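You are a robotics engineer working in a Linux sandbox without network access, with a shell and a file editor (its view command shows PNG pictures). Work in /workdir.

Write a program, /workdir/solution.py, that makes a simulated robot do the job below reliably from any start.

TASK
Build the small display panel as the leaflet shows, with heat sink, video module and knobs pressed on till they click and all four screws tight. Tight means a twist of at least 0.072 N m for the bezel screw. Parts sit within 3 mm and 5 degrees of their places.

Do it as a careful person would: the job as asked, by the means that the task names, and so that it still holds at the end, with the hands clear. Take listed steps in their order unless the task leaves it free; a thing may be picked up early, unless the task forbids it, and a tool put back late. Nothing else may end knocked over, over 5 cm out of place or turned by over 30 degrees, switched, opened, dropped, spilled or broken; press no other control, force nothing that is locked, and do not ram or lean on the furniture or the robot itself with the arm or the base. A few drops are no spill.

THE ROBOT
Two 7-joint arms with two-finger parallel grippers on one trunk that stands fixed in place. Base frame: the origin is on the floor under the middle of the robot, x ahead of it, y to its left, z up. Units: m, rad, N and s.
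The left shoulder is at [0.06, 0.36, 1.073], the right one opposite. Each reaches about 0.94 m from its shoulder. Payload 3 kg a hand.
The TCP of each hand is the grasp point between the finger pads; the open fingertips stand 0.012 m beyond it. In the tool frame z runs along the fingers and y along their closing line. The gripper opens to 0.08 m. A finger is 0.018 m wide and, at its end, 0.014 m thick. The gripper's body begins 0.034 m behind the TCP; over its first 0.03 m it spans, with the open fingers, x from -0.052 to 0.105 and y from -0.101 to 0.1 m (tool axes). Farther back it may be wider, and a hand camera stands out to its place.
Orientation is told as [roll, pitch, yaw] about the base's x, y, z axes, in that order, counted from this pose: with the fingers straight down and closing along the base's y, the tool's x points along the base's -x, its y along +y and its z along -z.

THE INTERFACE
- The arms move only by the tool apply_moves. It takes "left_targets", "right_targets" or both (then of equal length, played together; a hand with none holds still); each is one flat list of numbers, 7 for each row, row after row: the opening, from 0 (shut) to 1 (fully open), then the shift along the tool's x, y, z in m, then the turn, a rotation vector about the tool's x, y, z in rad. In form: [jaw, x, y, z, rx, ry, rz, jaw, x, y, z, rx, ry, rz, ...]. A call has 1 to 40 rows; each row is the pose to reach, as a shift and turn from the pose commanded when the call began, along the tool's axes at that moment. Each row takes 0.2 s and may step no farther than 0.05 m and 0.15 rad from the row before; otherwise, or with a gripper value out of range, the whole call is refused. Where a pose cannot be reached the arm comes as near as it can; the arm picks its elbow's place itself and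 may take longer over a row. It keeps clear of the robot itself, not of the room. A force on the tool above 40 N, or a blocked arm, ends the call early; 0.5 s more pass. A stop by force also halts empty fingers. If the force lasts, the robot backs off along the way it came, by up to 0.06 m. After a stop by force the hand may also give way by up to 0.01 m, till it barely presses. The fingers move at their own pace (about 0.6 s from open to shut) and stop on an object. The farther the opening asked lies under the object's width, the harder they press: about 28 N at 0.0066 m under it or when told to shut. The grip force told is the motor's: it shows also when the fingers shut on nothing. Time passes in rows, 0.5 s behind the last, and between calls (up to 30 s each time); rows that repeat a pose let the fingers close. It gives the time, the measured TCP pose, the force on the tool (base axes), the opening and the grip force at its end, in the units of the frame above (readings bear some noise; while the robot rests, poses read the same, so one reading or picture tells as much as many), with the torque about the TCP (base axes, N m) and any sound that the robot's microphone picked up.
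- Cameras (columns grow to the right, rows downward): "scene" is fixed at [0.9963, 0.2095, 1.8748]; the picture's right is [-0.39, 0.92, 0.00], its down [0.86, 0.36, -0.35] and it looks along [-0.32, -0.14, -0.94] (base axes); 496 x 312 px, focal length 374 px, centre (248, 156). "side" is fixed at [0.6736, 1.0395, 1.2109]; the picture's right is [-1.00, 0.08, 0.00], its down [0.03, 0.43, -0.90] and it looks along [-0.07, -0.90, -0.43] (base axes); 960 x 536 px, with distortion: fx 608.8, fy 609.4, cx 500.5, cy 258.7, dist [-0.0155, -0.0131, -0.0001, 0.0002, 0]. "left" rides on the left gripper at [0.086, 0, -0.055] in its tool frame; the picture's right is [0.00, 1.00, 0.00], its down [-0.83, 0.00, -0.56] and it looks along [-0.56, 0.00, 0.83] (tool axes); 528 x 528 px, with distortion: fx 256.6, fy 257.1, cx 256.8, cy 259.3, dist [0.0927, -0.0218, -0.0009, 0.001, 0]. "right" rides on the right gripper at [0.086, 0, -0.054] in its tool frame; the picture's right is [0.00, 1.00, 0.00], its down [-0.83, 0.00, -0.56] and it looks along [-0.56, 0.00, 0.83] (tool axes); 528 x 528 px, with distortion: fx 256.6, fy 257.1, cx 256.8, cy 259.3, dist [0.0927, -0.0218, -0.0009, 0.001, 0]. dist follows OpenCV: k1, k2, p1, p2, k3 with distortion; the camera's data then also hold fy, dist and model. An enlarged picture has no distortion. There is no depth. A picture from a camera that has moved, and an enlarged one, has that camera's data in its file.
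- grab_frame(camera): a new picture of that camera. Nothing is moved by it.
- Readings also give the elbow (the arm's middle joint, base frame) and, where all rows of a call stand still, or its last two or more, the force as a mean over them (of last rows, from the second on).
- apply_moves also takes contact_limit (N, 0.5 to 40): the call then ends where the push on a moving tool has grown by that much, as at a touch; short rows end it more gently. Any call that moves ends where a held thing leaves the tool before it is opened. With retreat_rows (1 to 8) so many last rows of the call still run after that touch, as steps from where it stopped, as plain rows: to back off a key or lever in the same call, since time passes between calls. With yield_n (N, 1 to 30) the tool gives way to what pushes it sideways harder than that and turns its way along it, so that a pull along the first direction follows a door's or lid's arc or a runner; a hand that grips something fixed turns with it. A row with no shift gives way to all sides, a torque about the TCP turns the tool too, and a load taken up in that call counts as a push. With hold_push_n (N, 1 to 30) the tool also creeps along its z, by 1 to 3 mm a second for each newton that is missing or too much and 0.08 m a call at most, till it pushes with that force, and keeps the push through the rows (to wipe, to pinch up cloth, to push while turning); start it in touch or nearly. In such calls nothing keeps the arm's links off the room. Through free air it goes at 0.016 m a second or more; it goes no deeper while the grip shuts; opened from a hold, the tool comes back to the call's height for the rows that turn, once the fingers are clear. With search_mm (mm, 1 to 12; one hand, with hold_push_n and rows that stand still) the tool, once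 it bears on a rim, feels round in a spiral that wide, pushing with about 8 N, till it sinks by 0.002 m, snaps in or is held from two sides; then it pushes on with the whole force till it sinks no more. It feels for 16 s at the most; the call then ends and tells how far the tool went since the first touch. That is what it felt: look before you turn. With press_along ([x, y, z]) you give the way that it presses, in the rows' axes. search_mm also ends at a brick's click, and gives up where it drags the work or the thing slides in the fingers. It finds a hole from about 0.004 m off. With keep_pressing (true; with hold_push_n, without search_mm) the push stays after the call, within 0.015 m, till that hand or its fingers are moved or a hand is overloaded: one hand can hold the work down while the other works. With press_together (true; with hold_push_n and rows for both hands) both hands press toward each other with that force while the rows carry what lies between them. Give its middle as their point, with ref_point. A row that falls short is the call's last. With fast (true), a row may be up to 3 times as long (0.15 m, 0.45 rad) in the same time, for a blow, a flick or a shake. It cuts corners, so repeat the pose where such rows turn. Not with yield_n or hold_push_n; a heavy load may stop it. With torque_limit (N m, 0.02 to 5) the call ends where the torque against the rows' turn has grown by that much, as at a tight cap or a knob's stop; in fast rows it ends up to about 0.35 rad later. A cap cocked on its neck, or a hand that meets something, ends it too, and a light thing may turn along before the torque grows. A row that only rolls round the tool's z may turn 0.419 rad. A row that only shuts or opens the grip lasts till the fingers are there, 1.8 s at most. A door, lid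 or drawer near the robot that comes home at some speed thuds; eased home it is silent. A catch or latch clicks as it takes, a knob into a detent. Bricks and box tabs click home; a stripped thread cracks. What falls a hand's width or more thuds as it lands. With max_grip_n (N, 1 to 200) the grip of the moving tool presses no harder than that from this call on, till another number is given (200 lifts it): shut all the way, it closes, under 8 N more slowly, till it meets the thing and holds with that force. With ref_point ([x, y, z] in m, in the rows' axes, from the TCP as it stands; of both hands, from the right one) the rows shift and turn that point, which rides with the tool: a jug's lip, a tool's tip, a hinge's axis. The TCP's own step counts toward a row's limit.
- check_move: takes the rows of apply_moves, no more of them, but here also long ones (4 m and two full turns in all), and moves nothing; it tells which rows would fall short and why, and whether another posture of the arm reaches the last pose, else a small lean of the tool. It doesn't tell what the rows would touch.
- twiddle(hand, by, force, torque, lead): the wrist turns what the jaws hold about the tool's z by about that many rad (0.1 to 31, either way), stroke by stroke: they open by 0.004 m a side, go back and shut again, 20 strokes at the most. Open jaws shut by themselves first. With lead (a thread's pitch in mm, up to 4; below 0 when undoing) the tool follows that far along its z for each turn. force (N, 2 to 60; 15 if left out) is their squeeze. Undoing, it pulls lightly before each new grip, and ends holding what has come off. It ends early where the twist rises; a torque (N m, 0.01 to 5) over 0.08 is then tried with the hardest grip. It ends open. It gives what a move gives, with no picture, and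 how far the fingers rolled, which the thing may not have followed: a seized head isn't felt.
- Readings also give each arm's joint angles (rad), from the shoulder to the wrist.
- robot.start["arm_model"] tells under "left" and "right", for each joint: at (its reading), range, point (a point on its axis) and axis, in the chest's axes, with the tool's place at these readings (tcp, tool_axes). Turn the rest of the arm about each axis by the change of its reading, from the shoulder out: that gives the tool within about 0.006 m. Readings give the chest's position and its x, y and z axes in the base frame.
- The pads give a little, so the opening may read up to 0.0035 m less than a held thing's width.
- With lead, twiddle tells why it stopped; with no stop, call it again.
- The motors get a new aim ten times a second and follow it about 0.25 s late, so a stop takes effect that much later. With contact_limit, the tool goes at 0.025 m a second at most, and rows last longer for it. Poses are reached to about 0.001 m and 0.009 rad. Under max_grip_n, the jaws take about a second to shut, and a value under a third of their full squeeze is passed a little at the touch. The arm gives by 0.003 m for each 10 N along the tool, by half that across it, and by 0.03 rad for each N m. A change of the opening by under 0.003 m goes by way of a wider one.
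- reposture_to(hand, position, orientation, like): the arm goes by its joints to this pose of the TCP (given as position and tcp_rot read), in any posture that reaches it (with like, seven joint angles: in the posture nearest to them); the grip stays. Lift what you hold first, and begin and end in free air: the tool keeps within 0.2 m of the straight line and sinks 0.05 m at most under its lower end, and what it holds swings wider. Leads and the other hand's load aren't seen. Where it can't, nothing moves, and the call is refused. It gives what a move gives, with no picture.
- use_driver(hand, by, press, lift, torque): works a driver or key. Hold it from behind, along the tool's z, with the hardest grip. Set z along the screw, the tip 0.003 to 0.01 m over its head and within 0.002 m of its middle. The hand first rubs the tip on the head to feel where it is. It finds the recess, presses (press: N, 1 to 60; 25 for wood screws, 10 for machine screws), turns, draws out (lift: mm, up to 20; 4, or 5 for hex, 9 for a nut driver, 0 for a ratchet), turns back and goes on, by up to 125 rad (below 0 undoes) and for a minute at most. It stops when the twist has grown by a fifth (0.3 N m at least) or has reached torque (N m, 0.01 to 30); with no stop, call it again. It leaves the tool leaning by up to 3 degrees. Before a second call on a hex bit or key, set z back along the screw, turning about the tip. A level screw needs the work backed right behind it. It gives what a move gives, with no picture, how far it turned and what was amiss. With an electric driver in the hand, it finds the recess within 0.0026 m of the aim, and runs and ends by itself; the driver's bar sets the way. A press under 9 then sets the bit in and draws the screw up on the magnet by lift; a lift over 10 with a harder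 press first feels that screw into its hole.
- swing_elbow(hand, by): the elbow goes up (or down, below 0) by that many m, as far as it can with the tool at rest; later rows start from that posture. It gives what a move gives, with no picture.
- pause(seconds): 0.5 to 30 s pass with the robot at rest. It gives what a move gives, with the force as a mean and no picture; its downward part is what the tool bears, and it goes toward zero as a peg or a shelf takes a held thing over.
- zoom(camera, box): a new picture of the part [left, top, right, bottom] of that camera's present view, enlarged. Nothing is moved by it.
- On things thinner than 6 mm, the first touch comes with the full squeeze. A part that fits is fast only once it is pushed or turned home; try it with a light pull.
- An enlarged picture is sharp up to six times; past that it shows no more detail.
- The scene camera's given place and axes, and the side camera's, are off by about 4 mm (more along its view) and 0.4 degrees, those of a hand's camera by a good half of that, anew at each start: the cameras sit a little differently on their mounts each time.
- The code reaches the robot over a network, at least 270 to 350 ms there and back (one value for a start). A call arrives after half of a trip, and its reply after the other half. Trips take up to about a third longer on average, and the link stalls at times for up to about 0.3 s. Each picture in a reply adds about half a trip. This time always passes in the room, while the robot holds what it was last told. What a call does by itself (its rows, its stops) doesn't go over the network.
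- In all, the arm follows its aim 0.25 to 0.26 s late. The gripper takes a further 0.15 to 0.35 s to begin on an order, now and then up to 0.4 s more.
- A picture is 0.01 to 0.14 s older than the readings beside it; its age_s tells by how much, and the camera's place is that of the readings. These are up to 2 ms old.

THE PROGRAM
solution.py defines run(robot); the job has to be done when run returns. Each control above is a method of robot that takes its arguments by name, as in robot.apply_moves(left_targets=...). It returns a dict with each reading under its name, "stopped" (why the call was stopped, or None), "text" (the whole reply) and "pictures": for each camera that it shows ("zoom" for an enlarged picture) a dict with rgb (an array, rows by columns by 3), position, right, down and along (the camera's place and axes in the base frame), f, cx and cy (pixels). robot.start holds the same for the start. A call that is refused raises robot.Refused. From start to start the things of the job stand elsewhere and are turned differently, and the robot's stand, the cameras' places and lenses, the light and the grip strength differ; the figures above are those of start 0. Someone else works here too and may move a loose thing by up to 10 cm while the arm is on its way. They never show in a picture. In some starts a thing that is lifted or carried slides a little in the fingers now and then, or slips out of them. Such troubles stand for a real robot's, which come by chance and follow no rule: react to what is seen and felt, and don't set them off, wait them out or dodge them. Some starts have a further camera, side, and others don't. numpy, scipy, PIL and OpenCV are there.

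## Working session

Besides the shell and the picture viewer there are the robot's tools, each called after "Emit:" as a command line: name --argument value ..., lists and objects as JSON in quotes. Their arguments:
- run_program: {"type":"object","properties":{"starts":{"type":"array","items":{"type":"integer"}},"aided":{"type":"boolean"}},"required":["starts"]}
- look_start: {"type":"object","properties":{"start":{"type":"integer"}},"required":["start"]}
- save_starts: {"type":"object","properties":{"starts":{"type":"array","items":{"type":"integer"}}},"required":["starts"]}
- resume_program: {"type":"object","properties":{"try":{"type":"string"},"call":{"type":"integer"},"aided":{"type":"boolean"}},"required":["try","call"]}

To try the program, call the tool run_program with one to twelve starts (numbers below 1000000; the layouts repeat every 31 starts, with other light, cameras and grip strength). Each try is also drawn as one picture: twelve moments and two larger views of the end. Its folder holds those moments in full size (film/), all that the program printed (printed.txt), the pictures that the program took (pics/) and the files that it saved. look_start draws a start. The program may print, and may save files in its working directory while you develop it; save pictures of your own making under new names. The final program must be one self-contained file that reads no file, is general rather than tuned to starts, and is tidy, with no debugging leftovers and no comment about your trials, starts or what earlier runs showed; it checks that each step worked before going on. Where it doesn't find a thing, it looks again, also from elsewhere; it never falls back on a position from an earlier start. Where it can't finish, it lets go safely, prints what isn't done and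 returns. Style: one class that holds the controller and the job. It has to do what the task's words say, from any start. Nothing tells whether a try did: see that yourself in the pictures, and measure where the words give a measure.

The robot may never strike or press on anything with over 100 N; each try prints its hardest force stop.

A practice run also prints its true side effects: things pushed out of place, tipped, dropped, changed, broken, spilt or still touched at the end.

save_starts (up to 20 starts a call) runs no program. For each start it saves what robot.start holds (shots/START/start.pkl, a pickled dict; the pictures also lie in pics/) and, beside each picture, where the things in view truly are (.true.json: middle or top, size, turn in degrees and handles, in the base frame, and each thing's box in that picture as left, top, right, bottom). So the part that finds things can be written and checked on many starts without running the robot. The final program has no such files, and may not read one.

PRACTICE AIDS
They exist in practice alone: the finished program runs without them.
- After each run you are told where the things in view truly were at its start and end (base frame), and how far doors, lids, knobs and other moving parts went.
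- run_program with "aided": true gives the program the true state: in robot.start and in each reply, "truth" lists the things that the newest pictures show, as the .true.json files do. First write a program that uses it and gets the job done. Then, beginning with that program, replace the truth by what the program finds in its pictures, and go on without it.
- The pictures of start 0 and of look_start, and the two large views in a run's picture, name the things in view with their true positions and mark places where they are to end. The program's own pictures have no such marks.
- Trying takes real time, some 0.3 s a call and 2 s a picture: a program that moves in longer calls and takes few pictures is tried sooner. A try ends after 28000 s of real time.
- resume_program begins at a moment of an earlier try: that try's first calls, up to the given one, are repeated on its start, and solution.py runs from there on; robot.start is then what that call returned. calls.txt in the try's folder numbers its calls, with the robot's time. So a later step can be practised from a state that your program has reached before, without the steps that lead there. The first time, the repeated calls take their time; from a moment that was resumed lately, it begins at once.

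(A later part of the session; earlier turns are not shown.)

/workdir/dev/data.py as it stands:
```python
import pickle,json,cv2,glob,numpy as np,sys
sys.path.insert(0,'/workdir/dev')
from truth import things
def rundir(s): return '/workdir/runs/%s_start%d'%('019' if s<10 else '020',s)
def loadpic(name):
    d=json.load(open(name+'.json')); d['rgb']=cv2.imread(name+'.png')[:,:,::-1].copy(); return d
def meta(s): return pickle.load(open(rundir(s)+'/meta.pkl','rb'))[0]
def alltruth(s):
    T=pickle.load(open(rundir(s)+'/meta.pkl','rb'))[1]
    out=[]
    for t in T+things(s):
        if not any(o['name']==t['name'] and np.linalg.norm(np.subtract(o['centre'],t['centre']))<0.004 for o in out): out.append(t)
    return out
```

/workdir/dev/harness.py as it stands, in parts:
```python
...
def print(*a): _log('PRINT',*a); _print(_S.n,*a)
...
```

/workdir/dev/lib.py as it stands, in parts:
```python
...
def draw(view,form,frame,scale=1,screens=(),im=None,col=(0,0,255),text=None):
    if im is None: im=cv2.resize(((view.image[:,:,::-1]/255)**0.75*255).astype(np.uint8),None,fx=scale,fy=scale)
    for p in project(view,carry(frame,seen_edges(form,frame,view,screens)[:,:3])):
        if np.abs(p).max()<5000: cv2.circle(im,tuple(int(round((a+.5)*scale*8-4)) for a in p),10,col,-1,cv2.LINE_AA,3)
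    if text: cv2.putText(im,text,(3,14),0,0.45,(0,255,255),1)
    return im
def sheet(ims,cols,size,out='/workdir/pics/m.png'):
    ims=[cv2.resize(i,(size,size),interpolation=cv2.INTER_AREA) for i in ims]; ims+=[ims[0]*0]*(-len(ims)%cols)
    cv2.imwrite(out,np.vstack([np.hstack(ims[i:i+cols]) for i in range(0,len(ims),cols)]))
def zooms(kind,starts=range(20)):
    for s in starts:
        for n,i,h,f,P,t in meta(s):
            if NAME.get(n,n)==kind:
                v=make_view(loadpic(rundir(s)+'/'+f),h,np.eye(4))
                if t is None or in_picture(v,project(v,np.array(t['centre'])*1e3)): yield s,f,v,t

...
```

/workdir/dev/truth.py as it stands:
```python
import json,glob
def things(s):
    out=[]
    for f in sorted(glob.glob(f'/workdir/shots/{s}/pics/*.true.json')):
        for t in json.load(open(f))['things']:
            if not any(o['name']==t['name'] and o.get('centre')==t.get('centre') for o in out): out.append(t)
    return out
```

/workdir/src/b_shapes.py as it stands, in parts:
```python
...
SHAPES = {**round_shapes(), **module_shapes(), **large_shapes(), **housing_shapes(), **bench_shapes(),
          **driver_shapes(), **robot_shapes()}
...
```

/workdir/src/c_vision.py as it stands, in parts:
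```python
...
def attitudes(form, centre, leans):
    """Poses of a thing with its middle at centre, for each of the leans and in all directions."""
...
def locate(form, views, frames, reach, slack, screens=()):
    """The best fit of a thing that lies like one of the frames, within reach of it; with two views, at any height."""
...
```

```bash
cd /workdir; dev/lg 038_start47 0 999 | tail -80; ls runs/038_start47 runs/038_start47/film; cat dev/mk.py; cat dev/ed.py; cat dev/main_drop.txt
```

```text
 149  429 free_cramped (False, 'saved 149') cpu 102
 149  429 plan screw right w9 cost 4.1 grip 0 pick [-0.3  1.6  7.1] 
 149  429 plan screw right w9 cost 3.3 grip 0 pick [-1.4  0.9 -0.6] 
 149  429 plan screw right w9 cost 6.5 grip 5 pick [ -0.9  -4.1 -74.8] 
 149  429 plan screw right w9 cost 3.7 grip 0 pick [ -0.2  -0.5 -41.3] 
 149  429 plan None 
 149  429 plan knob right w30 cost 6.9 grip 7 pick [-0.1 -0.1 75.7] 
 149  429 plan None 
 149  429 plan None 
 156  470 look knob left ok q0.78 e4.8 rel (-64.0 124.7 -15.0 y77.4 t0.8) T-err [ 0.7 -0.9 -1. ] tilt 0 foot 740 
 156  470 plan None 
 156  470 plan knob left w30 cost 13.7 grip 24 pick [  0.4 -24.5  73.3] 
 160  493    .mv left 4 z 760.1 F [-1.4  0.5  0.1] w 36.3   
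 161  499 close_on w 28.4 hover q0.00 e-0.4 off [0.25 -1.36 0.15|-0.2 -0.0 0.0] 
 164  500    .mv left z 847.8 F [ 0.  -0.2  0.3] w 0.2  r18 the held thing left the tool 
 164  506 !! set_aside the knob slipped out of the fingers
 164  506 !! free_cramped the knob slipped out of the fingers
 229  588 look knob left NO q0.46 e0.0 rel (-12.8 -99.5 -3.8 y90.5 t81.9) T-err [-128.6  -15.9  -15.5] tilt 180 foot 758 
 235  599 look knob left NO q0.67 e0.8 rel (44.6 -7.7 18.7 y81.3 t42.5) T-err [-44.3 -67.5  12.4] tilt 180 foot 758 
 241  611 look knob left NO q0.60 e0.5 rel (-106.9 56.6 1.1 y7.5 t91.9) T-err [ 18.1  87.  -12.2] tilt 180 foot 758 
 245  619 look knob left ok q0.72 e3.2 rel (-27.8 37.9 19.9 y-90.4 t178.9) T-err [-0.2 -0.9 -2.1] tilt 180 foot 758 
 251  631 look knob left NO q0.25 e-2.2 rel (-42.2 84.0 27.2 y-90.2 t121.3) T-err [38.3 13.3  9.5] tilt 180 foot 758 
 257  643 look knob left NO q0.40 e0.0 rel (-147.4 -107.4 4.4 y89.5 t69.4) T-err [-136.9  118.7   -5.4] tilt 180 foot 758 
 263  655 look knob left ok q0.83 e2.9 rel (-28.0 37.8 20.2 y146.4 t179.1) T-err [-0.2 -0.8 -1.8] tilt 180 foot 758 
 269  667 look knob left NO q0.26 e0.0 rel (-104.0 -107.5 4.7 y89.9 t69.4) T-err [-137.    75.3   -5.1] tilt 180 foot 758 
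 275  678 look knob left NO q0.60 e1.0 rel (41.0 -1.2 13.2 y83.4 t48.2) T-err [-37.8 -63.3   6.2] tilt 180 foot 758 
 281  688 look knob left NO q0.52 e0.5 rel (-112.9 41.7 20.9 y-53.5 t133.8) T-err [10.2 84.8  1.7] tilt 180 foot 758 
 285  695 look knob left NO q0.00 e0.0 rel (-97.6 -43.5 19.9 y-90.4 t105.1) T-err [-90.1  69.    4.6] tilt 180 foot 758 
 289  702 look knob left NO q0.00 e0.0 rel (-31.0 -49.1 16.0 y88.3 t76.3) T-err [-95.8   2.6   5.2] tilt 180 foot 758 
 289  702 look knob left NO noview rel (-109.6 -42.0 4.0 y-89.9 t180.0) T-err [-80.   80.8 -18. ] tilt 180 foot 758 
 293  710 look knob left NO q0.15 e0.0 rel (-16.6 -101.0 6.5 y90.7 t81.9) T-err [-130.1  -12.1   -5.2] tilt 180 foot 758 
 319  748 find_large ('screwdriver', 'q0.47 e-0.3', '(778.0 -484.8 747.9 y93.3 t87.0)') 
 319  748 find_large ('screwdriver', 'q0.27 e-1.6', '(520.5 -280.5 747.9 y78.5 t87.0)') 
 319  748 find_large ('screwdriver', 'q0.36 e-1.0', '(640.7 265.2 747.9 y176.7 t87.0)') 
 322  759 identify nothing at [ 775.8 -488.6  750. ] 
 323  759 identify nothing at [ 777.  -473.9  750. ] 
 326  764 identify nothing at [ 600.5 -414.6  750. ] 
 329  768 identify nothing at [ 774.3 -389.1  750. ] 
 330  768 identify nothing at [ 769.9 -366.2  750. ] 
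 333  772 identify nothing at [ 600.2 -364.6  750. ] 
 336  776 identify nothing at [ 781.6 -363.5  750. ] 
 337  776 identify nothing at [ 716.2 -339.3  750. ] 
 340  780 identify nothing at [ 600.4 -314.7  750. ] 
 343  784 identify nothing at [ 761.7 -305.7  750. ] 
 344  784 identify nothing at [ 777.2 -298.3  750. ] 
 347  788 identify nothing at [ 600.1 -264.3  750. ] 
 353  800 identify nothing at [883.7 232.3 750. ] 
 353  800 survey (['knob', 'screwdriver'], 'saved 353') cpu 12
 353  800 hunt knob -> knob (782.9 17.9 773.9 y179.5 t178.9) cpu 68
 353  800 plan screw right w9 cost 4.1 grip 0 pick [-0.3  1.6  7.1] 
 353  800 plan screw right w9 cost 3.3 grip 0 pick [-1.4  0.9 -0.6] 
 353  800 plan screw right w9 cost 6.5 grip 5 pick [ -0.9  -4.1 -74.8] 
 353  800 plan screw right w9 cost 3.7 grip 0 pick [ -0.2  -0.5 -41.3] 
 353  800 plan None 
 353  800 plan knob right w30 cost 6.8 grip 7 pick [-0.1  0.1 74.6] 
 353  800 plan None 
 353  800 plan None 
 359  840 look knob left ok q0.72 e3.2 rel (-28.0 37.9 20.3 y-91.5 t179.5) T-err [-0.1 -0.8 -1.6] tilt 180 foot 758 
 360  840 gauge housing left q0.96 e6.4 (744.4 -10.2 754.0 y-90.1 t0.0) 
 360  840 plan None 
 360  840 plan knob left w30 cost 49.6 grip 146 pick [-33.    7.7 -24.1] cpu 8
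 364  879    .mv left 4 z 777.9 F [-0.3  0.3 -0.4] w 40.6   
 365  883    .mv left z 778.9 F [ 7.6 -1.6 -1.3] w 32.0   
 365  889 close_on w 32.0 hover q0.79 e2.6 off [1.05 -2.11 1.81|0.6 -0.1 0.3] 
 366  890 !! set_aside the left hand has no clear way
 366  890 !! free_cramped the left hand has no clear way
 371  902    .mv left z 788.8 F [-2.8 -7.9 12.8] w 20.4   
 372  906    .mv left z 784.0 F [ -1.1 -13.   15.8] w 25.2   
 373  908 has_slid knob False q0.22 e-1.9 [-2.82 1.36 -3.48|1.4 -0.1 -1.5] T-err [14.  17.9 -1.5] tilt 136 foot 752 at [-39.  35.  94.] 
 374  908    .mv left z 776.0 F [-3.3 -9.7 26.1] w 27.6   
 375  910    .mv left 3 z 780.4 F [-1.6 -2.5 11.5] w 15.8  r2 touch 
 377  914    .mv left z 811.7 F [-0.1  0.6  1.1] w 21.1 thud, thud, thud  
 377  916 plan screw right w9 cost 4.1 grip 0 pick [-0.3  1.6  7.1] 
 377  916 plan screw right w9 cost 3.3 grip 0 pick [-1.4  0.9 -0.6] 
 377  916 plan screw right w9 cost 6.5 grip 5 pick [ -0.9  -4.1 -74.8] 
 377  916 plan screw right w9 cost 3.7 grip 0 pick [ -0.2  -0.5 -41.3] 
 377  916 plan None 
 377  916 plan knob right w30 cost 6.8 grip 7 pick [-0.1 -0.  75.1] 
 377  916 plan knob left w30 cost 10.3 grip 40 pick [ 36.6 -43.5 -83.8] 
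 377  916 free_cramped (True, 'saved 377') cpu 14
runs/038_start47:
calls.txt
film
film.png
log.txt
pics
printed.txt
solution.py
state138.txt
state149.txt
state164.txt
state353.txt
state377.txt
v0142_knob_0_q89.jpg
v0142_knob_1_q89.jpg
v0156_knob_0_q76.jpg
v0156_knob_0_q77.jpg
v0156_knob_0_q78.jpg
v0156_knob_1_q76.jpg
v0156_knob_1_q77.jpg
v0156_knob_1_q78.jpg
v0159_knob_0_q00.jpg
v0229_knob_0_q00.jpg
v0229_knob_0_q46.jpg
v0229_knob_0_q64.jpg
v0229_knob_1_q00.jpg
v0229_knob_1_q46.jpg
v0229_knob_1_q64.jpg
v0235_knob_0_q52.jpg
v0235_knob_0_q55.jpg
v0235_knob_0_q66.jpg
v0235_knob_1_q52.jpg
v0235_knob_1_q55.jpg
v0235_knob_1_q66.jpg
v0241_knob_0_q50.jpg
v0241_knob_0_q60.jpg
v0241_knob_0_q63.jpg
v0241_knob_1_q50.jpg
v0241_knob_1_q60.jpg
v0241_knob_1_q63.jpg
v0245_knob_0_q69.jpg
v0245_knob_0_q71.jpg
v0245_knob_1_q69.jpg
v0245_knob_1_q71.jpg
v0251_knob_0_q24.jpg
v0251_knob_0_q27.jpg
v0251_knob_1_q24.jpg
v0251_knob_1_q27.jpg
v0257_knob_0_q40.jpg
v0257_knob_1_q40.jpg
v0263_knob_0_q62.jpg
v0263_knob_0_q79.jpg
v0263_knob_0_q83.jpg
v0263_knob_1_q62.jpg
v0263_knob_1_q79.jpg
v0263_knob_1_q83.jpg
v0269_knob_0_q22.jpg
v0269_knob_0_q26.jpg
v0269_knob_0_q43.jpg
v0269_knob_1_q22.jpg
v0269_knob_1_q26.jpg
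v0269_knob_1_q43.jpg
v0275_knob_0_q53.jpg
v0275_knob_0_q56.jpg
v0275_knob_0_q59.jpg
v0275_knob_1_q53.jpg
v0275_knob_1_q56.jpg
v0275_knob_1_q59.jpg
v0281_knob_0_q37.jpg
v0281_knob_0_q39.jpg
v0281_knob_0_q52.jpg
v0281_knob_1_q37.jpg
v0281_knob_1_q39.jpg
v0281_knob_1_q52.jpg
v0285_knob_0_q00.jpg
v0285_knob_0_q34.jpg
v0285_knob_1_q00.jpg
v0285_knob_1_q34.jpg
v0289_knob_0_q00.jpg
v0289_knob_0_q43.jpg
v0289_knob_1_q00.jpg
v0289_knob_1_q43.jpg
v0293_knob_0_q14.jpg
v0293_knob_0_q32.jpg
v0293_knob_0_q45.jpg
v0293_knob_1_q14.jpg
v0293_knob_1_q32.jpg
v0293_knob_1_q45.jpg
v0359_knob_0_q70.jpg
v0359_knob_0_q71.jpg
v0359_knob_1_q70.jpg
v0359_knob_1_q71.jpg
v0360_housing_0_q95.jpg
v0363_knob_0_q78.jpg
v0373_knob_0_q20.jpg
v0373_knob_0_q22.jpg
views.pkl

runs/038_start47/film:
00_343s.png
01_376s.png
02_460s.png
03_490s.png
04_544s.png
05_575s.png
06_639s.png
07_674s.png
08_748s.png
09_789s.png
10_879s.png
11_916s.png
"""mk.py [final | RUNDIR CALL] [-m 'code of main']"""
import sys,glob
a=sys.argv[1:]; main=None
if '-m' in a: i=a.index('-m'); main=a[i+1]; a=a[:i]
s=''.join(open(f).read() for f in sorted(glob.glob('/workdir/src/*.py')))
if a!=['final']:
    h=open('/workdir/dev/hooks.py').read()
    if main: h+='def _main(b):\n'+''.join('    '+l+'\n' for l in main.split('\n'))
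    h+='_STATE=%r; _CALL=%s\n'%((open(glob.glob('/workdir/runs/%s*/state%s.txt'%(a[0],a[1]))[0]).read(),a[1]) if a else (None,0))
    import pickle,time
    h+='_SEED=%d; _STARTS=%r\n'%(time.time()%1e5,{round(float(d['left_position'][0]*1e3+d['right_position'][1]*7e3),1):i for i in range(20) for d in [pickle.load(open('/workdir/shots/%d/start.pkl'%i,'rb'))]})
    s+=open('/workdir/dev/harness.py').read().replace('#HOOKS\n',h)
compile(s,'s','exec'); open('/workdir/solution.py','w').write(s)
F=dict(a='a_geometry',b='b_shapes',c='c_vision',d='d_planning',e='e_builder')
def sub(k,a,b):
    f='/workdir/src/%s.py'%F[k] if k in F else k; s=open(f).read(); assert s.count(a)==1,(f,s.count(a),a); open(f,'w').write(s.replace(a,b))
def redef(k,name,text):
    """replaces a function or method"""
    import re
    f='/workdir/src/%s.py'%F[k]; s=open(f).read(); m=re.search(r'^( *)def %s\(.*?\n(?=\n+\1(def |# |[A-Z_]+ = |class )|\n+(def |# |[A-Z_]+ = |class )|\Z)'%name,s,re.S|re.M); assert m,name
    open(f,'w').write(s[:m.start()]+text.strip('\n')+'\n'+s[m.end():] if text else s[:m.start()]+s[m.end():].lstrip('\n'))
if _S.start in (0, 13, 14):
    b.persist(b.find_housing); b.persist(b.take_stock)
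    for k in ('video', 'sink', 'speaker', 'knob'):
        _turn_over(b, k, (90, 83, 76))
        if _S.start: _turn_over(b, k, (168, 156, 144))
    _turn_over(b, 'screw', (78, 60))
    _build(b, True, ['driver'])
else:
    _S.drops = dict(board=1, sink=2, video=2, speaker=2, display=1, bezel=1, screw=2, knob=2, driver=1)
    _build(b, True, [] if _S.start in (2, 8, 18) else ['driver'])
```

```bash
cd /workdir; ls dev; cat dev/harness.py 2>/dev/null | head -300
```

```text
all.sh
ba.py
base.py
base2.py
bf.py
big_bezel.pkl
big_board.pkl
big_display.pkl
big_holder.pkl
big_leaflet.pkl
big_rest.pkl
big_screwdriver.pkl
big_tray.pkl
cal.pkl
cal0.npy
cal0.py
data.py
dry.py
dry2.py
ed.py
harness.py
hooks.py
layout0.pkl
layout1.pkl
layout10.pkl
layout11.pkl
layout12.pkl
layout13.pkl
layout14.pkl
layout15.pkl
layout16.pkl
layout17.pkl
layout18.pkl
layout19.pkl
layout2.pkl
layout3.pkl
layout4.pkl
layout5.pkl
layout6.pkl
layout7.pkl
layout8.pkl
layout9.pkl
lg
lib.py
lookstats.py
main_drop.txt
mc.py
mk.py
mont.py
rehunt.py
relook.py
show.py
smoke.py
t1.py
t10.py
t11.py
t12.py
t13.py
t14.py
t15.py
t16.py
t17.py
t18.py
t2.py
t3.py
t4.py
t5.py
t6.py
t7.py
t8.py
t9.py
truth.py
vis.py


# ================= dev harness
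import time as _t, pickle as _pk, base64 as _b64, zlib as _zl, traceback as _tb
np.set_printoptions(precision=1, suppress=True, linewidth=200)
_S = Record(n=0, pic=0, truth=None, b=None, depth=0, fits=[], part=None, drops={}, rng=np.random.default_rng(0))
_NAME={'bezel screw':'screw','control knob':'knob','round speaker':'speaker','heat sink':'sink','video module':'video','main board':'board','display module':'display','panel bezel':'bezel','panel housing':'housing','electric cross screwdriver':'driver'}
def _p(f): return '(%.1f %.1f %.1f y%.1f t%.1f)' % (*f[:3, 3], bearing(f[:3, 0]), tilt(f))
def _d(d): return '[%.2f %.2f %.2f|%.1f %.1f %.1f]' % (*d[:3], *np.degrees(d[3:]))
_F=open('log.txt','w'); _print=print
def _log(*a): _print('%4d %4d' % (_S.n, _S.b.reading['time_s'] if _S.b else 0), *a, flush=True, file=_F)
def print(*a): _log('PRINT',*a); _print(_S.n,*a)
import re as _re
def _short(t): return _re.sub(r'stopped in row (\d+) \(\w+ hand\):', r'r\1', (t or '').split('; the commanded')[0]).replace('the force on the tool changed by as much as was asked','touch').replace('the torque grew by the amount asked','torque').replace('it sank and bears again, or is held from two sides','sank')[:150]
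class _Robot:
    def __init__(s, r): s.r = r; s.start = r.start; s.Refused = r.Refused
    def __getattr__(s, name):
        def call(**kw):
            drop = False
            if name == 'apply_moves' and len(kw) == 1:
                key = next(iter(kw)); h = key[:-8]; rows = np.reshape(kw[key], (-1, 7)); load = _S.b.load(h)
                if load and _S.drops.get(load.kind) and len(rows) > 5 and _S.rng.random() < 0.6:
                    i = _S.rng.integers(len(rows) - 1); rows = np.vstack([rows] + [rows[-1]] * 9)[:i + 7]; rows[i:i + 4, 0] = min(1, (_S.b.opening(h) + 14) / 80)
                    kw[key] = [float(x) for x in np.vstack([rows] + [rows[-1]] * 3).ravel()]; drop = True; _S.drops[load.kind] -= 1
            r = getattr(s.r, name)(**kw); _S.n += 1
            if drop:
                _log('INJECTED', load.kind, 'w %.1f' % (r[h + '_gripper_width'] * 1e3))
                r = dict(r, stopped='the held thing left the tool' if r[h + '_gripper_width'] < 0.003 else 'cut short')
            if name == 'reposture_to': _log('   .reposture', kw['hand'], np.array(_S.b.reading[kw['hand'] + '_joint angles']))
            if name == 'zoom':
                _S.pic += 1; _S.truth = r.get('truth')
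            if name == 'check_move' and 'fall short' in r['text']: _log('   .chk', r['text'][:40], r['text'][r['text'].find('('):][:130])
            if name == 'apply_moves':
                h = 'left' if 'left_targets' in kw else 'right'; o = {k: v for k, v in kw.items() if k in ('contact_limit', 'hold_push_n', 'search_mm', 'torque_limit')}
                if o or r['stopped'] or r.get('heard') or 'out of reach' in r['text'] or norm(r[h+'_ft_force'])>6:
                    _log('   .mv', h, *o.values(), 'z %.1f' % (r[h + '_position'][2] * 1e3), 'F', np.array(r[h + '_ft_force']), 'w %.1f' % (r[h + '_gripper_width'] * 1e3), r.get('heard') or '', _short(r['stopped']), 'OUT' * ('out of reach' in r['text']))
            return r
        return call
def _truth(part):
    c = [t for t in _S.truth or [] if _NAME.get(t['name']) == part.kind]
    if not c: return ''
    t = min(c, key=lambda t: norm(np.array(t['centre']) * 1e3 - middle(part)))
    return 'T-err %s tilt %s foot %d' % (middle(part) - np.array(t['centre']) * 1e3, t['tilt'], t['foot_top_z'][0]*1e3)
def _wrap(name, after):
    f = getattr(PanelBuilder, name)
    def g(self, *a, **k):
        t0 = _t.process_time()
        if name in ('look', 'has_slid'): _S.fits = []; _S.part = a[-1]
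        try: r = f(self, *a, **k)
        except RuntimeError as e: _log('!!', name, e); raise
        t0 = _t.process_time() - t0; _log(name, after(self, r, *a), 'cpu %.0f' % t0 if t0 > 5 else ''); return r
    setattr(PanelBuilder, name, g)
def _spy(name):
    f = globals()[name]
    def g(form, *a, **k):
        _S.depth += 1
        try: r = f(form, *a, **k)
        finally: _S.depth -= 1
        if not _S.depth:
            _S.last = r; _S.fits = _S.fits[-9:] + [r]; kind = [k for k, v in SHAPES.items() if v is form][0]; views = a[1] if 'fit' in name else a[0]
            scr = next((x for x in a[3:] if isinstance(x, list)), ())
            if name != 'sweep' and (r.evidence > 1.8 or len(views) > 1 or name != 'locate'):
                for i, v in enumerate(views):
                    im = ((v.image[:, :, ::-1] / 255) ** 0.75 * 255).astype(np.uint8)
                    for p in project(v, carry(r.pose, seen_edges(form, r.pose, v, scr)[:, :3])):
                        if np.abs(p).max() < 5000: cv2.circle(im, tuple(int(round(x * 8)) for x in p), 10, (0, 0, 255), -1, cv2.LINE_AA, 3)
                    cv2.imwrite('v%04d_%s_%d_q%02d.jpg' % (_S.n, kind, i, r.quality * 100), im)
        return r
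    globals()[name] = g
for _n in ('fit', 'best_fit', 'locate', 'sweep'): _spy(_n)
_q = lambda: 'q%.2f e%.1f' % (_S.last.quality, _S.last.evidence)
def _save(b):
    d = {k: v for k, v in b.__dict__.items() if k not in ('robot', 'reading') and not callable(v)}
    d['lens'] = {h: dict(l, rgb=np.zeros(l['rgb'].shape, np.uint8)) for h, l in d['lens'].items()}
    d['things'] = [Record(**dict(vars(t), form=None)) for t in b.things]
    open('state%d.txt' % _S.n, 'w').write(_b64.b64encode(_zl.compress(_pk.dumps(d))).decode()); return 'saved %d' % _S.n
#HOOKS
def run(robot):
    r = _Robot(robot); t0 = _t.time()
    if _STATE:
        b = PanelBuilder.__new__(PanelBuilder); b.__dict__.update(_pk.loads(_zl.decompress(_b64.b64decode(_STATE)))); b.robot = r; _S.n = _CALL
        b.reading = r.pause(seconds=0.5)
        for t in b.things: t.form = SHAPES[t.kind]; vars(t).setdefault('fast', False); vars(t).setdefault('trail', [])
        for k, v in dict(lost={}, surveys=1, driver_home=None).items(): vars(b).setdefault(k, v)
    else: b = PanelBuilder(r)
    _S.b = b; _S.start = _STARTS.get(round(robot.start['left_position'][0] * 1e3 + robot.start['right_position'][1] * 7e3, 1)); _S.rng = np.random.default_rng(_SEED + (_S.start or 0))
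    try: _main(b)
    except Exception: _log(_tb.format_exc()); print(_tb.format_exc()[-200:])
    print('END pictures', _S.pic, 'real', int(_t.time() - t0), 'cpu', int(_t.process_time()))
```

```bash
cd /workdir; cat dev/hooks.py; cat dev/lg; cat dev/show.py
```

```text
_wrap('find_housing', lambda s, r: (_p(s.panel), *[_d(difference(pose(), s.mount[h]) * [1, 1, 1, 17.45, 17.45, 17.45]) for h in HANDS], _save(s)))
_wrap('find_large', lambda s, r, k, *a: (k, _q(), _p(_S.last.pose)))
_wrap('identify', lambda s, r, p: '%s %s %s' % (s.things[-1].kind, _q(), _p(s.things[-1].pose)) if r else 'nothing at %s' % p)
_wrap('survey', lambda s, r, *a: (s.missing([*SMALL, *LARGE]), _save(s)))
_wrap('hunt', lambda s, r, k: '%s -> %s %s' % (k, s.things[-1].kind, _p(s.things[-1].pose)))
def _best(s, p):
    f = max(_S.fits, key=lambda f: s.credit(p.kind, f, p)) if _S.fits else None
    return 'q%.2f e%.1f' % (f.quality, s.credit(p.kind, f, p)) if f else 'noview'
_wrap('look', lambda s, r, h, p: '%s %s %s %s rel %s %s' % (p.kind, h, 'ok' if r else 'NO', _best(s, p), _p(inv(s.panel) @ p.pose), _truth(p)))
_wrap('gauge', lambda s, r, h, k: '%s %s %s %s' % (k, h, _q(), _p(s.panel)))
_wrap('plan', lambda s, r, p, *t: r and '%s %s w%d cost %.1f grip %.0f pick %s' % (p.kind, r.hand, r.grip.width, r.effort, 180 - tilt(r.grip.frame), stance(r.hand, r.start @ r.grip.frame)[3:]))
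_wrap('close_on', lambda s, r, p, h, g, st: 'w %.1f hover %s off %s' % (s.opening(h), _q(), _d(difference(inv(g.frame), inv(s.tool(h)) @ st))))
def _pre(name):
    f = getattr(PanelBuilder, name)
    def g(self, p): _S.before = p.pose; return f(self, p)
    setattr(PanelBuilder, name, g)
_pre('has_slid')
_wrap('has_slid', lambda s, r, p: '%s %s %s %s %s at %s' % (p.kind, r, _q(), _d(difference(inv(s.tool(p.hand)) @ _S.before, inv(s.tool(p.hand)) @ _S.last.pose)), _truth(p), stance(p.hand, s.tool(p.hand))[3:].round()))
_wrap('drag', lambda s, r, p: _p(inv(s.panel) @ p.pose))
_wrap('press_home', lambda s, r, p: p.fast)
_wrap('set_aside', lambda s, r, p: _p(inv(s.panel) @ p.pose))
_wrap('free_cramped', lambda s, r: (r, _save(s)))
_wrap('install', lambda s, r, k, *a: (k, '=========' if r else '', _save(s)))
_wrap('sight', lambda s, r, d, sc: '%s %s lean %.0f screw %s %s' % (_q(), _d(difference(d.pose, _S.last.pose)), tilt(d.pose), _p(inv(s.panel) @ sc.pose), _truth(sc)))
_wrap('set_bit', lambda s, r, d, rc: rc - d.pose[:3, 3])
_wrap('tighten', lambda s, r, seat: (bool(r), _q(), _p(inv(s.panel) @ _S.last.pose), _truth(make_thing('screw', _S.last.pose)), '=========', _save(s)))
_wrap('stow_driver', lambda s, r: (r, _save(s)))
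def _quiet():
    f = PanelBuilder.recover
    def g(s): f(s); _save(s)
    PanelBuilder.recover = g
_quiet()
_V = open('views.pkl', 'wb')
def _keep():
    f = PanelBuilder.zoom
    def g(s, hand, points, margin):
        v = f(s, hand, points, margin); fr = [x for x in _tb.extract_stack() if x.name in vars(PanelBuilder)]
        _pk.dump(dict(n=_S.n, by=[x.name for x in fr][-4:], hand=hand, pose=v.pose, told=v.told, focal=v.focal, centre=v.centre, points=np.atleast_2d(points)[:6], truth=_S.truth, lost=list(s.lost), part=_S.part and (_S.part.kind, _S.part.pose), panel=s.panel,
                      things=[(t.kind, t.pose, t.fitted, t.hand) for t in s.things], arms={h: (s.tool(h), s.opening(h)) for h in HANDS}), _V); _V.flush(); return v
    PanelBuilder.zoom = g
_keep()
def _build(b, go_on=False, skip=()):
    old = b.persist; done = {k: sum(t.fitted for t in b.each(k)) for k in RECIPES}; resumed = b.surveys
    def persist(step, *a, **k):
        if step == b.find_housing and b.panel is not None: return True
        if step == b.take_stock and resumed: return done['board'] or old(b.free_cramped) or True
        if step == b.install and done[a[0]]: done[a[0]] -= 1; return True
        if step == b.install and a[0] in skip or step in (b.tighten, b.stow_driver) and 'driver' in skip: return True
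        if step == b.tighten and [t for t in b.each('screw') if t.fast and offset(b.panel @ a[0], t.pose) < 12]: return True
        r = old(step, *a, **k)
        if not r: print('GAVE UP', a[:1] if step == b.install else '')
        return r or go_on and step == b.install and a[0] in SMALL
    b.persist = persist
    b.build()
def _turn_over(b, kind, leans):
    """puts a part on the bench with one of the leans"""
    def step():
        part = b.fetch(kind, lambda t: -tilt(t.pose)); F = part.form; places = []
        for spot in {tuple(carry(p[1], F.middle)[:2].round()) for p in b.spare_places(part)}:
            for (i, lean), way, side in product(enumerate(leans), range(0, 360, 30), range(0, 360, 90 if F.fold else 15)):
                turn = pose(yaw=way, pitch=lean) @ pose(yaw=side); places.append((3 * i + way % 7, shifted(turn, np.r_[spot, BENCH] - np.r_[carry(turn, F.middle)[:2], carry(turn, F.skin)[:, 2].min()])))
        b.pick(part, b.plan_hard(part, places)); b.put(part, places); _log('TURNED', kind, _p(inv(b.panel) @ part.pose), _save(b)); return True
    return b.persist(step, tries=3)
_main = _build
#!/bin/bash
# lg RUN FROM TO
awk -v a=$2 -v b=$3 '$1+0>=a && $1+0<=b && $1 ~ /^[0-9]+$/' /workdir/runs/$1/log.txt | grep -v -E 'PRINT|recover saved|!! (look|sight|set_bit)' | cut -c1-${4:-140}
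"""show.py RUN:CALL ... : raw zoom pictures of these calls"""
from lib import *
ims=[]; R={}; size=int(os.environ.get('S',320)); cols=int(os.environ.get('C',4))
for a in sys.argv[1:]:
    run,ns=a.split(':'); run=run.replace('s','_start'); R[run]=R.get(run) or records(run)
    for n in ns.split(','):
        L=[d for d in R[run] if d.n<=int(n.rstrip('-'))]; d=L[-1-n.count('-')]
        im=((view_of(d).image[:,:,::-1]/255)**0.75*255).astype(np.uint8); cv2.putText(im,'%s %d'%(run,d.n),(3,20),0,0.7,(0,255,255),2); ims.append(im)
sheet(ims,cols,size)
```

View /workdir/runs/038_start47/film.png

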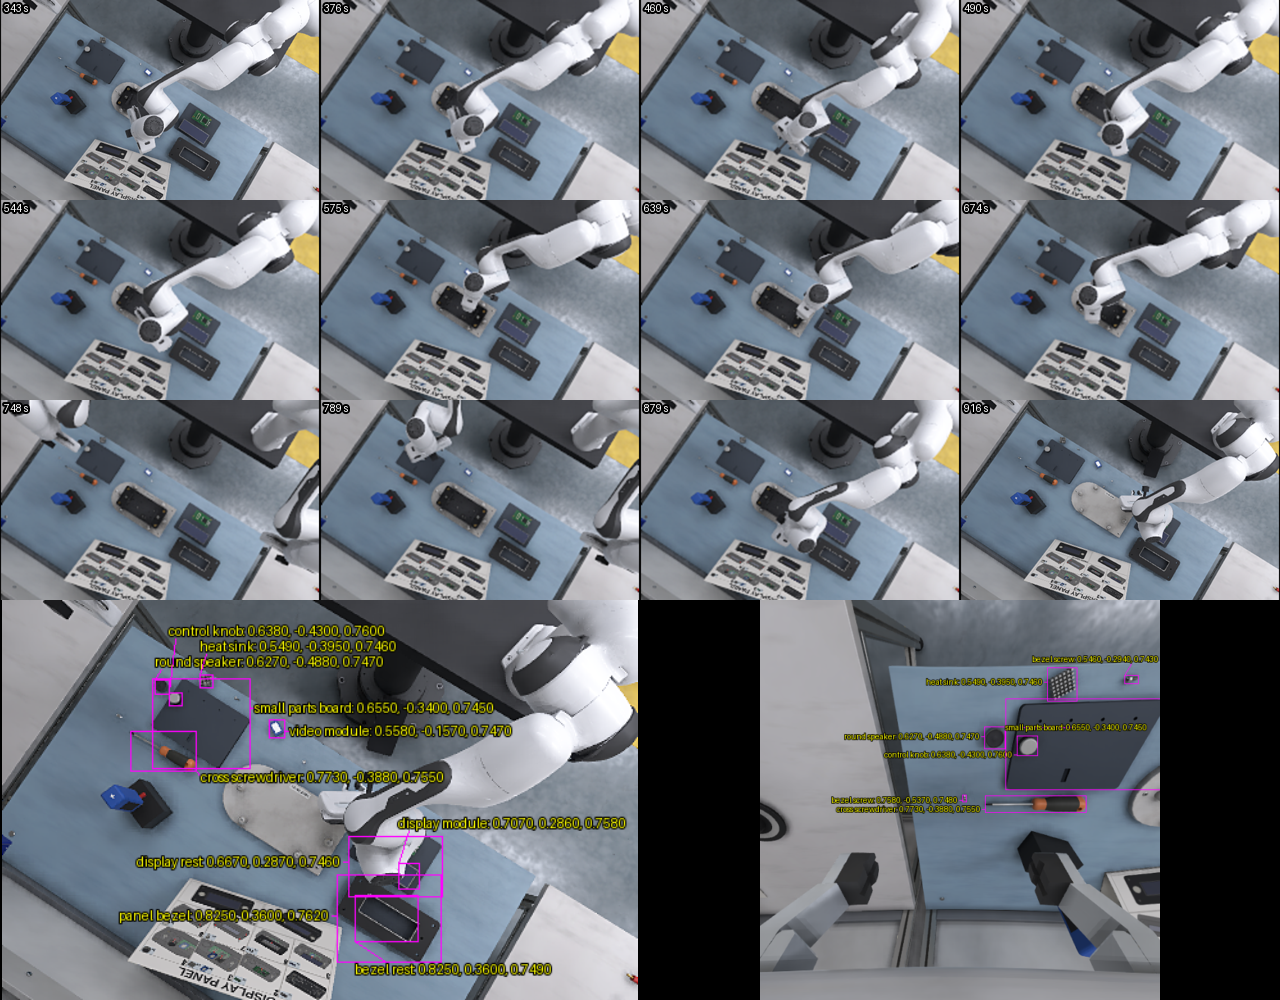

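```bash
cd /workdir/dev; S=420 C=3 python3 show.py 038s47:359-,359,360,363,373; grep -n -E '^ *36[4-9]|^ *37[0-7]' ../runs/038_start47/calls.txt | cut -c1-300
```

```text
364:364 883.3 s apply_moves
365:365 889.1 s apply_moves
366:366 890.8 s apply_moves
367:367 893.9 s apply_moves
368:368 895.4 s check_move
369:369 899.3 s apply_moves
370:370 902.9 s apply_moves
371:371 906.6 s apply_moves
372:372 908.1 s apply_moves
373:373 908.6 s zoom
374:374 910.6 s apply_moves
375:375 911.9 s apply_moves
376:376 914.0 s apply_moves
377:377 916.0 s apply_moves
```

View /workdir/pics/m.png

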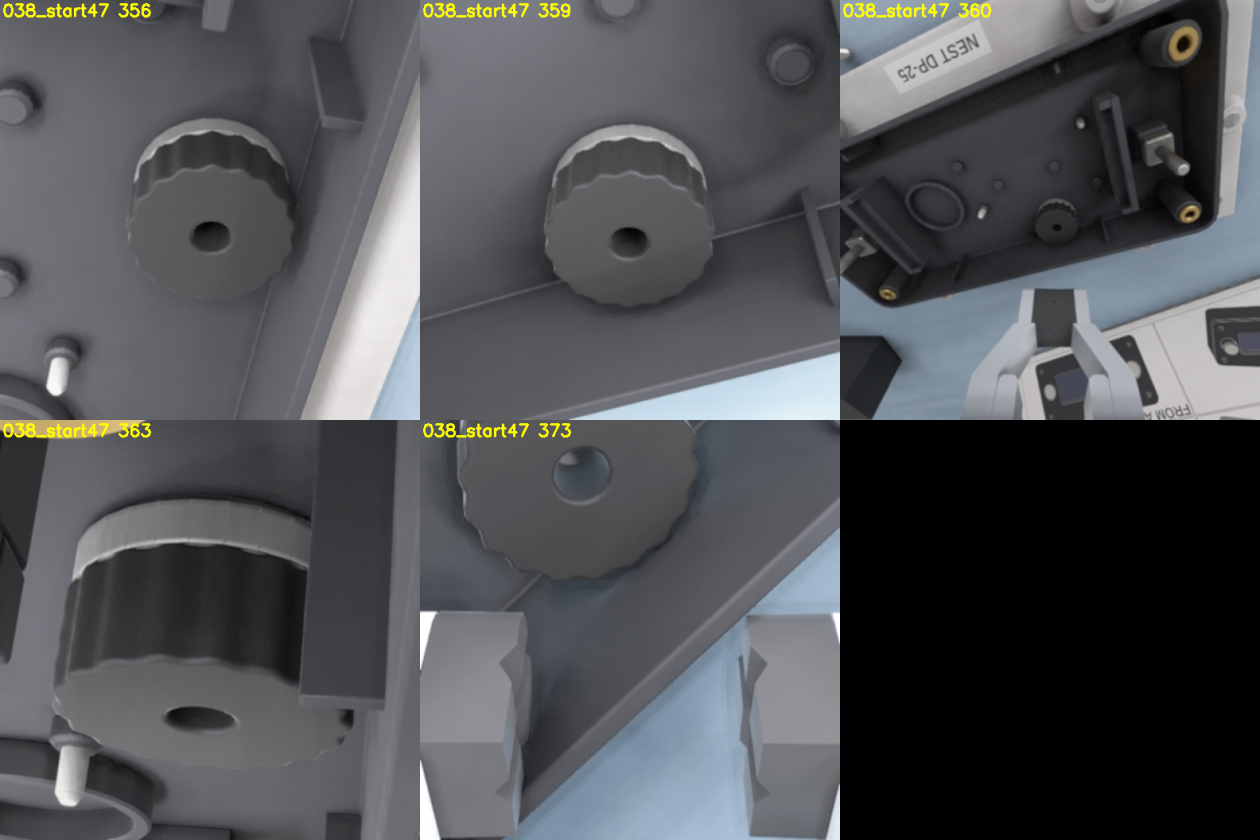

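```bash
cd /workdir/runs; grep -h -B1 'close_on w' 03[3-8]*/log.txt | grep -E '\.mv (left|right) z' | head -30; grep -c 'close_on w' 036*/log.txt; cat ../dev/rehunt.py; cat ../dev/lib.py
```

```text
 365  883    .mv left z 778.9 F [ 7.6 -1.6 -1.3] w 32.0   
036_start31/log.txt:17
036_start32/log.txt:14
036_start34/log.txt:17
036_start36/log.txt:15
036_start38/log.txt:19
036_start44/log.txt:13
036_start45/log.txt:15
036_start46/log.txt:14
036_start47/log.txt:12
036_start48/log.txt:13
036_start49/log.txt:16
036_start50/log.txt:13
"""rehunt.py RUN FROM TO kind"""
from lib import *
from multiprocessing import Pool
run,a,z,kind=sys.argv[1].replace('s','_start'),int(sys.argv[2]),int(sys.argv[3]),sys.argv[4]
R=[d for d in records(run) if a<=d.n<=z and 'windows' in d.by]
def job(d):
    b=builder_of(d); v=view_of(d); b.zoom=lambda *a: v; v=b.close_up(d.hand,None,0)
    w=Record(view=v,centres=list(d.points),screens=b.screens(d.hand,None))
    f=b.recognise(kind,w,LEANS[kind][0]+LEANS[kind][1]); c=carry(f.pose,SHAPES[kind].middle)
    T=[(np.array(t['centre'])*1e3,t['tilt']) for t in d.truth or [] if NAME.get(t['name'])==kind]
    T=[(p.round(),t,(p-d.points[0])[:2].round(),bool(in_picture(v,project(v,p)))) for p,t in T if all(norm(p-middle(k))>6 for k in b.each(kind))]
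    im=draw(v,SHAPES[kind],f.pose,text='%d q%.2f e%.1f'%(d.n,f.quality,f.evidence))
    for p,*_ in T: cv2.circle(im,tuple(project(v,p).astype(int).tolist()),40,(0,255,0),1)
    return '%d %s q%.2f e%.1f at %s t%.0f %s'%(d.n,d.points[0].round(),f.quality,b.credit(kind,f),c.round(),tilt(f.pose),T),im,any(t[3] for t in T)
with Pool(8) as P: out=P.map(job,R)
for o in out: print(o[0].replace('array',''))
sheet([o[1] for o in out if o[2]][:6] or [out[0][1]],3,420)
import glob,sys,os
os.environ['OMP_NUM_THREADS']='1'; os.environ['OPENBLAS_NUM_THREADS']='1'
sys.path.insert(0,'/workdir/dev')
exec(compile(''.join(open(f).read() for f in sorted(glob.glob('/workdir/src/*.py'))),'all','exec'))
from data import *
np.set_printoptions(precision=2,suppress=True,linewidth=200)
NAME={'bezel screw':'screw','control knob':'knob','round speaker':'speaker','heat sink':'sink','video module':'video','main board':'board','display module':'display','panel bezel':'bezel','panel housing':'housing','electric cross screwdriver':'driver'}
def draw(view,form,frame,scale=1,screens=(),im=None,col=(0,0,255),text=None):
    if im is None: im=cv2.resize(((view.image[:,:,::-1]/255)**0.75*255).astype(np.uint8),None,fx=scale,fy=scale)
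    for p in project(view,carry(frame,seen_edges(form,frame,view,screens)[:,:3])):
        if np.abs(p).max()<5000: cv2.circle(im,tuple(int(round((a+.5)*scale*8-4)) for a in p),10,col,-1,cv2.LINE_AA,3)
    if text: cv2.putText(im,text,(3,14),0,0.45,(0,255,255),1)
    return im
def sheet(ims,cols,size,out='/workdir/pics/m.png'):
    ims=[cv2.resize(i,(size,size),interpolation=cv2.INTER_AREA) for i in ims]; ims+=[ims[0]*0]*(-len(ims)%cols)
    cv2.imwrite(out,np.vstack([np.hstack(ims[i:i+cols]) for i in range(0,len(ims),cols)]))
def zooms(kind,starts=range(20)):
    for s in starts:
        for n,i,h,f,P,t in meta(s):
            if NAME.get(n,n)==kind:
                v=make_view(loadpic(rundir(s)+'/'+f),h,np.eye(4))
                if t is None or in_picture(v,project(v,np.array(t['centre'])*1e3)): yield s,f,v,t

def tune(build,x0,cases,slack=(20,2,0.3),rounds=4,reach=None,grain_reach=1.0):
    """cases: list of [views, pose]; Gauss-Newton on the model's parameters with poses refitted"""
    x=np.array(x0,float)
    for it in range(rounds):
        F=build(x); A=np.eye(len(x))*1.0; b=np.zeros(len(x)); qs=[]
        D=[]
        for k in range(len(x)):
            G=build(x+1e-4*np.eye(len(x))[k])
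            if len(G.edges)!=len(F.edges): G=build(x-1e-4*np.eye(len(x))[k]); D.append(-(G.edges[:,:3]-F.edges[:,:3])/1e-4)
            else: D.append((G.edges[:,:3]-F.edges[:,:3])/1e-4)
        idx={tuple(p):i for i,p in enumerate(F.edges[:,:3])}
        for c in cases:
            r=fit(F,c[1],c[0],slack,reach=reach); qs.append(r.quality)
            J=[];E=[];W=[]
            for v in c[0]:
                m=match_edges(F,r.pose,v,grain_reach*(1 if it<2 else 0.5))
                if m is None: continue
                e=misses(m,r.pose); ii=[idx[tuple(p)] for p in m.points]; P=m.points; cols=[]
                for d in D:
                    m.points=P+0.01*d[ii]; cols.append((misses(m,r.pose)-e)/0.01)
                m.points=P
                for k in range(6): cols.append((misses(m,nudged(r.pose,np.eye(6)[k]*1e-4))-e)/1e-4)
                J.append(np.array(cols).T);E.append(e);W.append(0.3*m.weight/(1+(2*e/m.span)**2))
            if not J: continue
            J=np.vstack(J);E=np.concatenate(E);W=np.concatenate(W); n=len(x)
            N=J.T*W@J; g=-J.T*W@E
            S=np.diag(1/np.r_[slack[0],slack[0],slack[1],np.radians([slack[2],slack[2],20])]**2); N[n:,n:]+=S; g[n:]+=S@difference(r.pose,c[1])
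            K=N[:n,n:]@inv(N[n:,n:]); A+=N[:n,:n]-K@N[n:,:n]; b+=g[:n]-K@g[n:]
        print('  q',np.percentile(qs,[5,50]).round(3),x.round(2))
        x=x+np.linalg.solve(A,b)
    return x

def cviews(s,names=('survey',)):
    Q,M=pickle.load(open('/workdir/dev/cal.pkl','rb'))[s]
    return Q,[make_view(loadpic(rundir(s)+'/'+f),h,M[h]) for n,i,h,f,_,_ in meta(s) if NAME.get(n,n) in names]
def tpose(s,name):
    t=[t for t in alltruth(s) if NAME.get(t['name'],t['name'])==name][0]
    return pose(t['centre'][0]*1e3,t['centre'][1]*1e3,t['foot_top_z'][0]*1e3,t['yaw'])
def ortho(v,frame,hx,hy,k,step=20):
    xs=np.arange(-hx*k,hx*k)/k; ys=np.arange(hy*k,-hy*k,-1)/k
    P=np.stack([*np.meshgrid(xs,ys),np.zeros((len(ys),len(xs)))],-1)
    im=cv2.remap(((v.image[:,:,::-1]/255)**0.75*255).astype(np.uint8),project(v,carry(frame,P)).astype(np.float32),None,cv2.INTER_CUBIC); o=im.copy()
    for x in range(-(hx//step)*step,hx,step): cv2.line(o,(int((x+hx)*k),0),(int((x+hx)*k),9999),(0,0,255),1); cv2.putText(im,str(x),(int((x+hx)*k)+1,10),0,0.35,(0,0,255))
    for y in range(-(hy//step)*step,hy,step): cv2.line(o,(0,int((hy-y)*k)),(9999,int((hy-y)*k)),(0,0,255),1); cv2.putText(im,str(y),(1,int((hy-y)*k)-1),0,0.35,(0,0,255))
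    return cv2.addWeighted(im,0.75,o,0.25,0)

import base64,zlib
class Fake:
    def check_move(s,**k): return dict(text='ok')
def setpose(b,h,T,w=None):
    b.aim[h]=T; r=Rotation.from_matrix((T@inv(DOWN))[:3,:3]).as_euler('xyz')
    b.reading.update({h+'_position':T[:3,3]/1e3,h+'_tcp_rot':r,h+'_gripper_width':(b.jaw[h] if w is None else w)/1e3})
def load_state(run,call):
    b=PanelBuilder.__new__(PanelBuilder); b.__dict__.update(pickle.loads(zlib.decompress(base64.b64decode(open('/workdir/runs/%s/state%s.txt'%(run,call)).read()))))
    for t in b.things: t.form=SHAPES[t.kind]
    b.reading={}; b.robot=Fake()
    for h in HANDS: setpose(b,h,b.aim[h])
    return b

def records(run):
    """the zoom records of a run, each with .view and a builder in the state of that moment"""
    import json
    J=[(f[:-5],json.load(open(f))) for f in sorted(glob.glob('/workdir/runs/%s/pics/*zoom.json'%run))]; f=open('/workdir/runs/%s/views.pkl'%run,'rb'); out=[]; used=set()
    while True:
        try: d=Record(**pickle.load(f))
        except Exception: return out
        d.file=next((n for n,j in J if n not in used and abs(j['f']-d.focal)<0.2 and abs(j['cx']-0.5-d.centre[0])<0.2 and norm(np.array(j['position'])*1e3-d.told[:3,3])<0.2),None); used.add(d.file); d.run=run; out.append(d)
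def view_of(d): return Record(image=cv2.imread(d.file+'.png')[:,:,::-1].astype(np.float32),hand=d.hand,told=d.told,pose=d.pose,focal=d.focal,centre=d.centre)
def builder_of(d):
    b=PanelBuilder.__new__(PanelBuilder); b.reading={}; b.robot=Fake(); b.aim={}; b.jaw={}; b.things=[]; b.panel=d.panel; b.lost={}; b.surveys=1
    for k,P,fi,h in d.things: b.things.append(make_thing(k,P)); b.things[-1].fitted=fi; b.things[-1].hand=h
    for h,(T,w) in d.arms.items(): b.jaw[h]=w; setpose(b,h,T)
    return b
```

```bash
cd /workdir/runs; grep -H "find_large ('screwdriver'" 0[23]*/log.txt | awk '{print $1,$2,$6,$7,$8,$9,$11}' | sed 's/\/log.txt://' | sort -k3 | head -24; for k in holder tray rest leaflet board display bezel; do echo $k $(grep -h "find_large ('$k'" 0[23]*/log.txt | awk '{print $5}' | sort | head -12); done
```

```text
036_start47 62 'q0.00 e-0.5', '(454.6 450.6 y21.2
036_start47 62 'q0.00 e-0.5', '(457.1 143.9 y25.5
038_start47 319 'q0.27 e-1.6', '(520.5 -280.5 y78.5
038_start47 319 'q0.36 e-1.0', '(640.7 265.2 y176.7
038_start47 319 'q0.47 e-0.3', '(778.0 -484.8 y93.3
036_start47 62 'q0.49 e0.2', '(777.5 -484.9 y93.1
033_start16 62 'q0.53 e1.3', '(778.0 -485.5 y93.3
036_start32 62 'q0.56 e2.0', '(790.2 -352.9 y81.0
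036_start44 62 'q0.57 e2.1', '(729.6 -433.3 y96.5
035_start17 61 'q0.57 e2.1', '(742.2 -335.9 y89.8
036_start36 62 'q0.57 e2.1', '(774.1 -411.8 y87.0
035_start14 62 'q0.58 e2.2', '(783.4 -424.3 y88.9
036_start48 61 'q0.58 e2.3', '(741.6 -332.9 y89.8
036_start45 62 'q0.58 e2.3', '(784.0 -424.1 y89.0
035_start15 61 'q0.58 e2.4', '(729.4 -365.5 y77.6
031_start3 62 'q0.58 e2.4', '(785.8 -363.8 y82.8
035_start18 63 'q0.58 e2.5', '(746.1 -499.7 y87.0
034_start14 62 'q0.59 e2.5', '(783.3 -424.6 y88.9
036_start49 64 'q0.59 e2.6', '(747.0 -496.7 y87.0
035_start3 62 'q0.59 e2.6', '(785.7 -364.5 y82.9
033_start9 56 'q0.59 e2.7', '(699.1 -418.8 y86.4
035_start0 62 'q0.59 e2.7', '(779.1 -336.3 y89.6
031_start8 60 'q0.60 e2.8', '(728.7 -379.2 y86.9
036_start50 61 'q0.60 e2.8', '(730.2 -288.2 y89.7
holder 'q0.82 'q0.82 'q0.83 'q0.83 'q0.85 'q0.86 'q0.86 'q0.87 'q0.87 'q0.87 'q0.87 'q0.87
tray 'q0.59 'q0.62 'q0.67 'q0.69 'q0.71 'q0.72 'q0.72 'q0.73 'q0.74 'q0.74 'q0.74 'q0.75
rest 'q0.80 'q0.83 'q0.83 'q0.83 'q0.84 'q0.84 'q0.85 'q0.88 'q0.88 'q0.88 'q0.88 'q0.90
leaflet 'q0.71 'q0.72 'q0.72 'q0.82 'q0.82 'q0.85 'q0.86 'q0.87 'q0.91 'q0.93 'q0.94 'q0.95
board 'q0.95 'q0.96 'q0.96 'q0.96 'q0.96 'q0.97 'q0.97 'q0.97 'q0.97 'q0.97 'q0.97 'q0.97
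display 'q0.82 'q0.83 'q0.85 'q0.86 'q0.86 'q0.87 'q0.88 'q0.88 'q0.88 'q0.89 'q0.89 'q0.89
bezel 'q0.81 'q0.82 'q0.82 'q0.83 'q0.83 'q0.83 'q0.86 'q0.86 'q0.86 'q0.86 'q0.87 'q0.88
```

```bash
cd /workdir/dev; cat data.py; cat > t19.py <<'EOF'
from lib import *
F=SHAPES['screwdriver']; ims=[]
names=set(n for n,*_ in meta(0)); print(names)
for s,f,v,t in zooms('cross screwdriver',range(4)):
    c=np.array(t['centre'])*1e3
    r=locate(F,[v],attitudes(F,c,[87]),20,(20,0.1,0.02)); print(s,t['centre'],t['tilt'],t['foot_top_z'],r.quality)
    ims.append(draw(v,F,r.pose,1.2))
sheet(ims[:4],2,630)
EOF
python3 t19.py
```

```text
import pickle,json,cv2,glob,numpy as np,sys
sys.path.insert(0,'/workdir/dev')
from truth import things
def rundir(s): return '/workdir/runs/%s_start%d'%('019' if s<10 else '020',s)
def loadpic(name):
    d=json.load(open(name+'.json')); d['rgb']=cv2.imread(name+'.png')[:,:,::-1].copy(); return d
def meta(s): return pickle.load(open(rundir(s)+'/meta.pkl','rb'))[0]
def alltruth(s):
    T=pickle.load(open(rundir(s)+'/meta.pkl','rb'))[1]
    out=[]
    for t in T+things(s):
        if not any(o['name']==t['name'] and np.linalg.norm(np.subtract(o['centre'],t['centre']))<0.004 for o in out): out.append(t)
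    return out
{'survey', 'panel housing', 'main board', 'bezel screw', 'heat sink', 'control knob', 'panel bezel', 'video module', 'first', 'display module', 'round speaker'}Traceback (most recent call last):
  File "/workdir/dev/t19.py", line 8, in <module>
    sheet(ims[:4],2,630)
    ~~~~~^^^^^^^^^^^^^^^
  File "/workdir/dev/lib.py", line 15, in sheet
    ims=[cv2.resize(i,(size,size),interpolation=cv2.INTER_AREA) for i in ims]; ims+=[ims[0]*0]*(-len(ims)%cols)
                                                                                     ~~~^^^
IndexError: list index out of range
```

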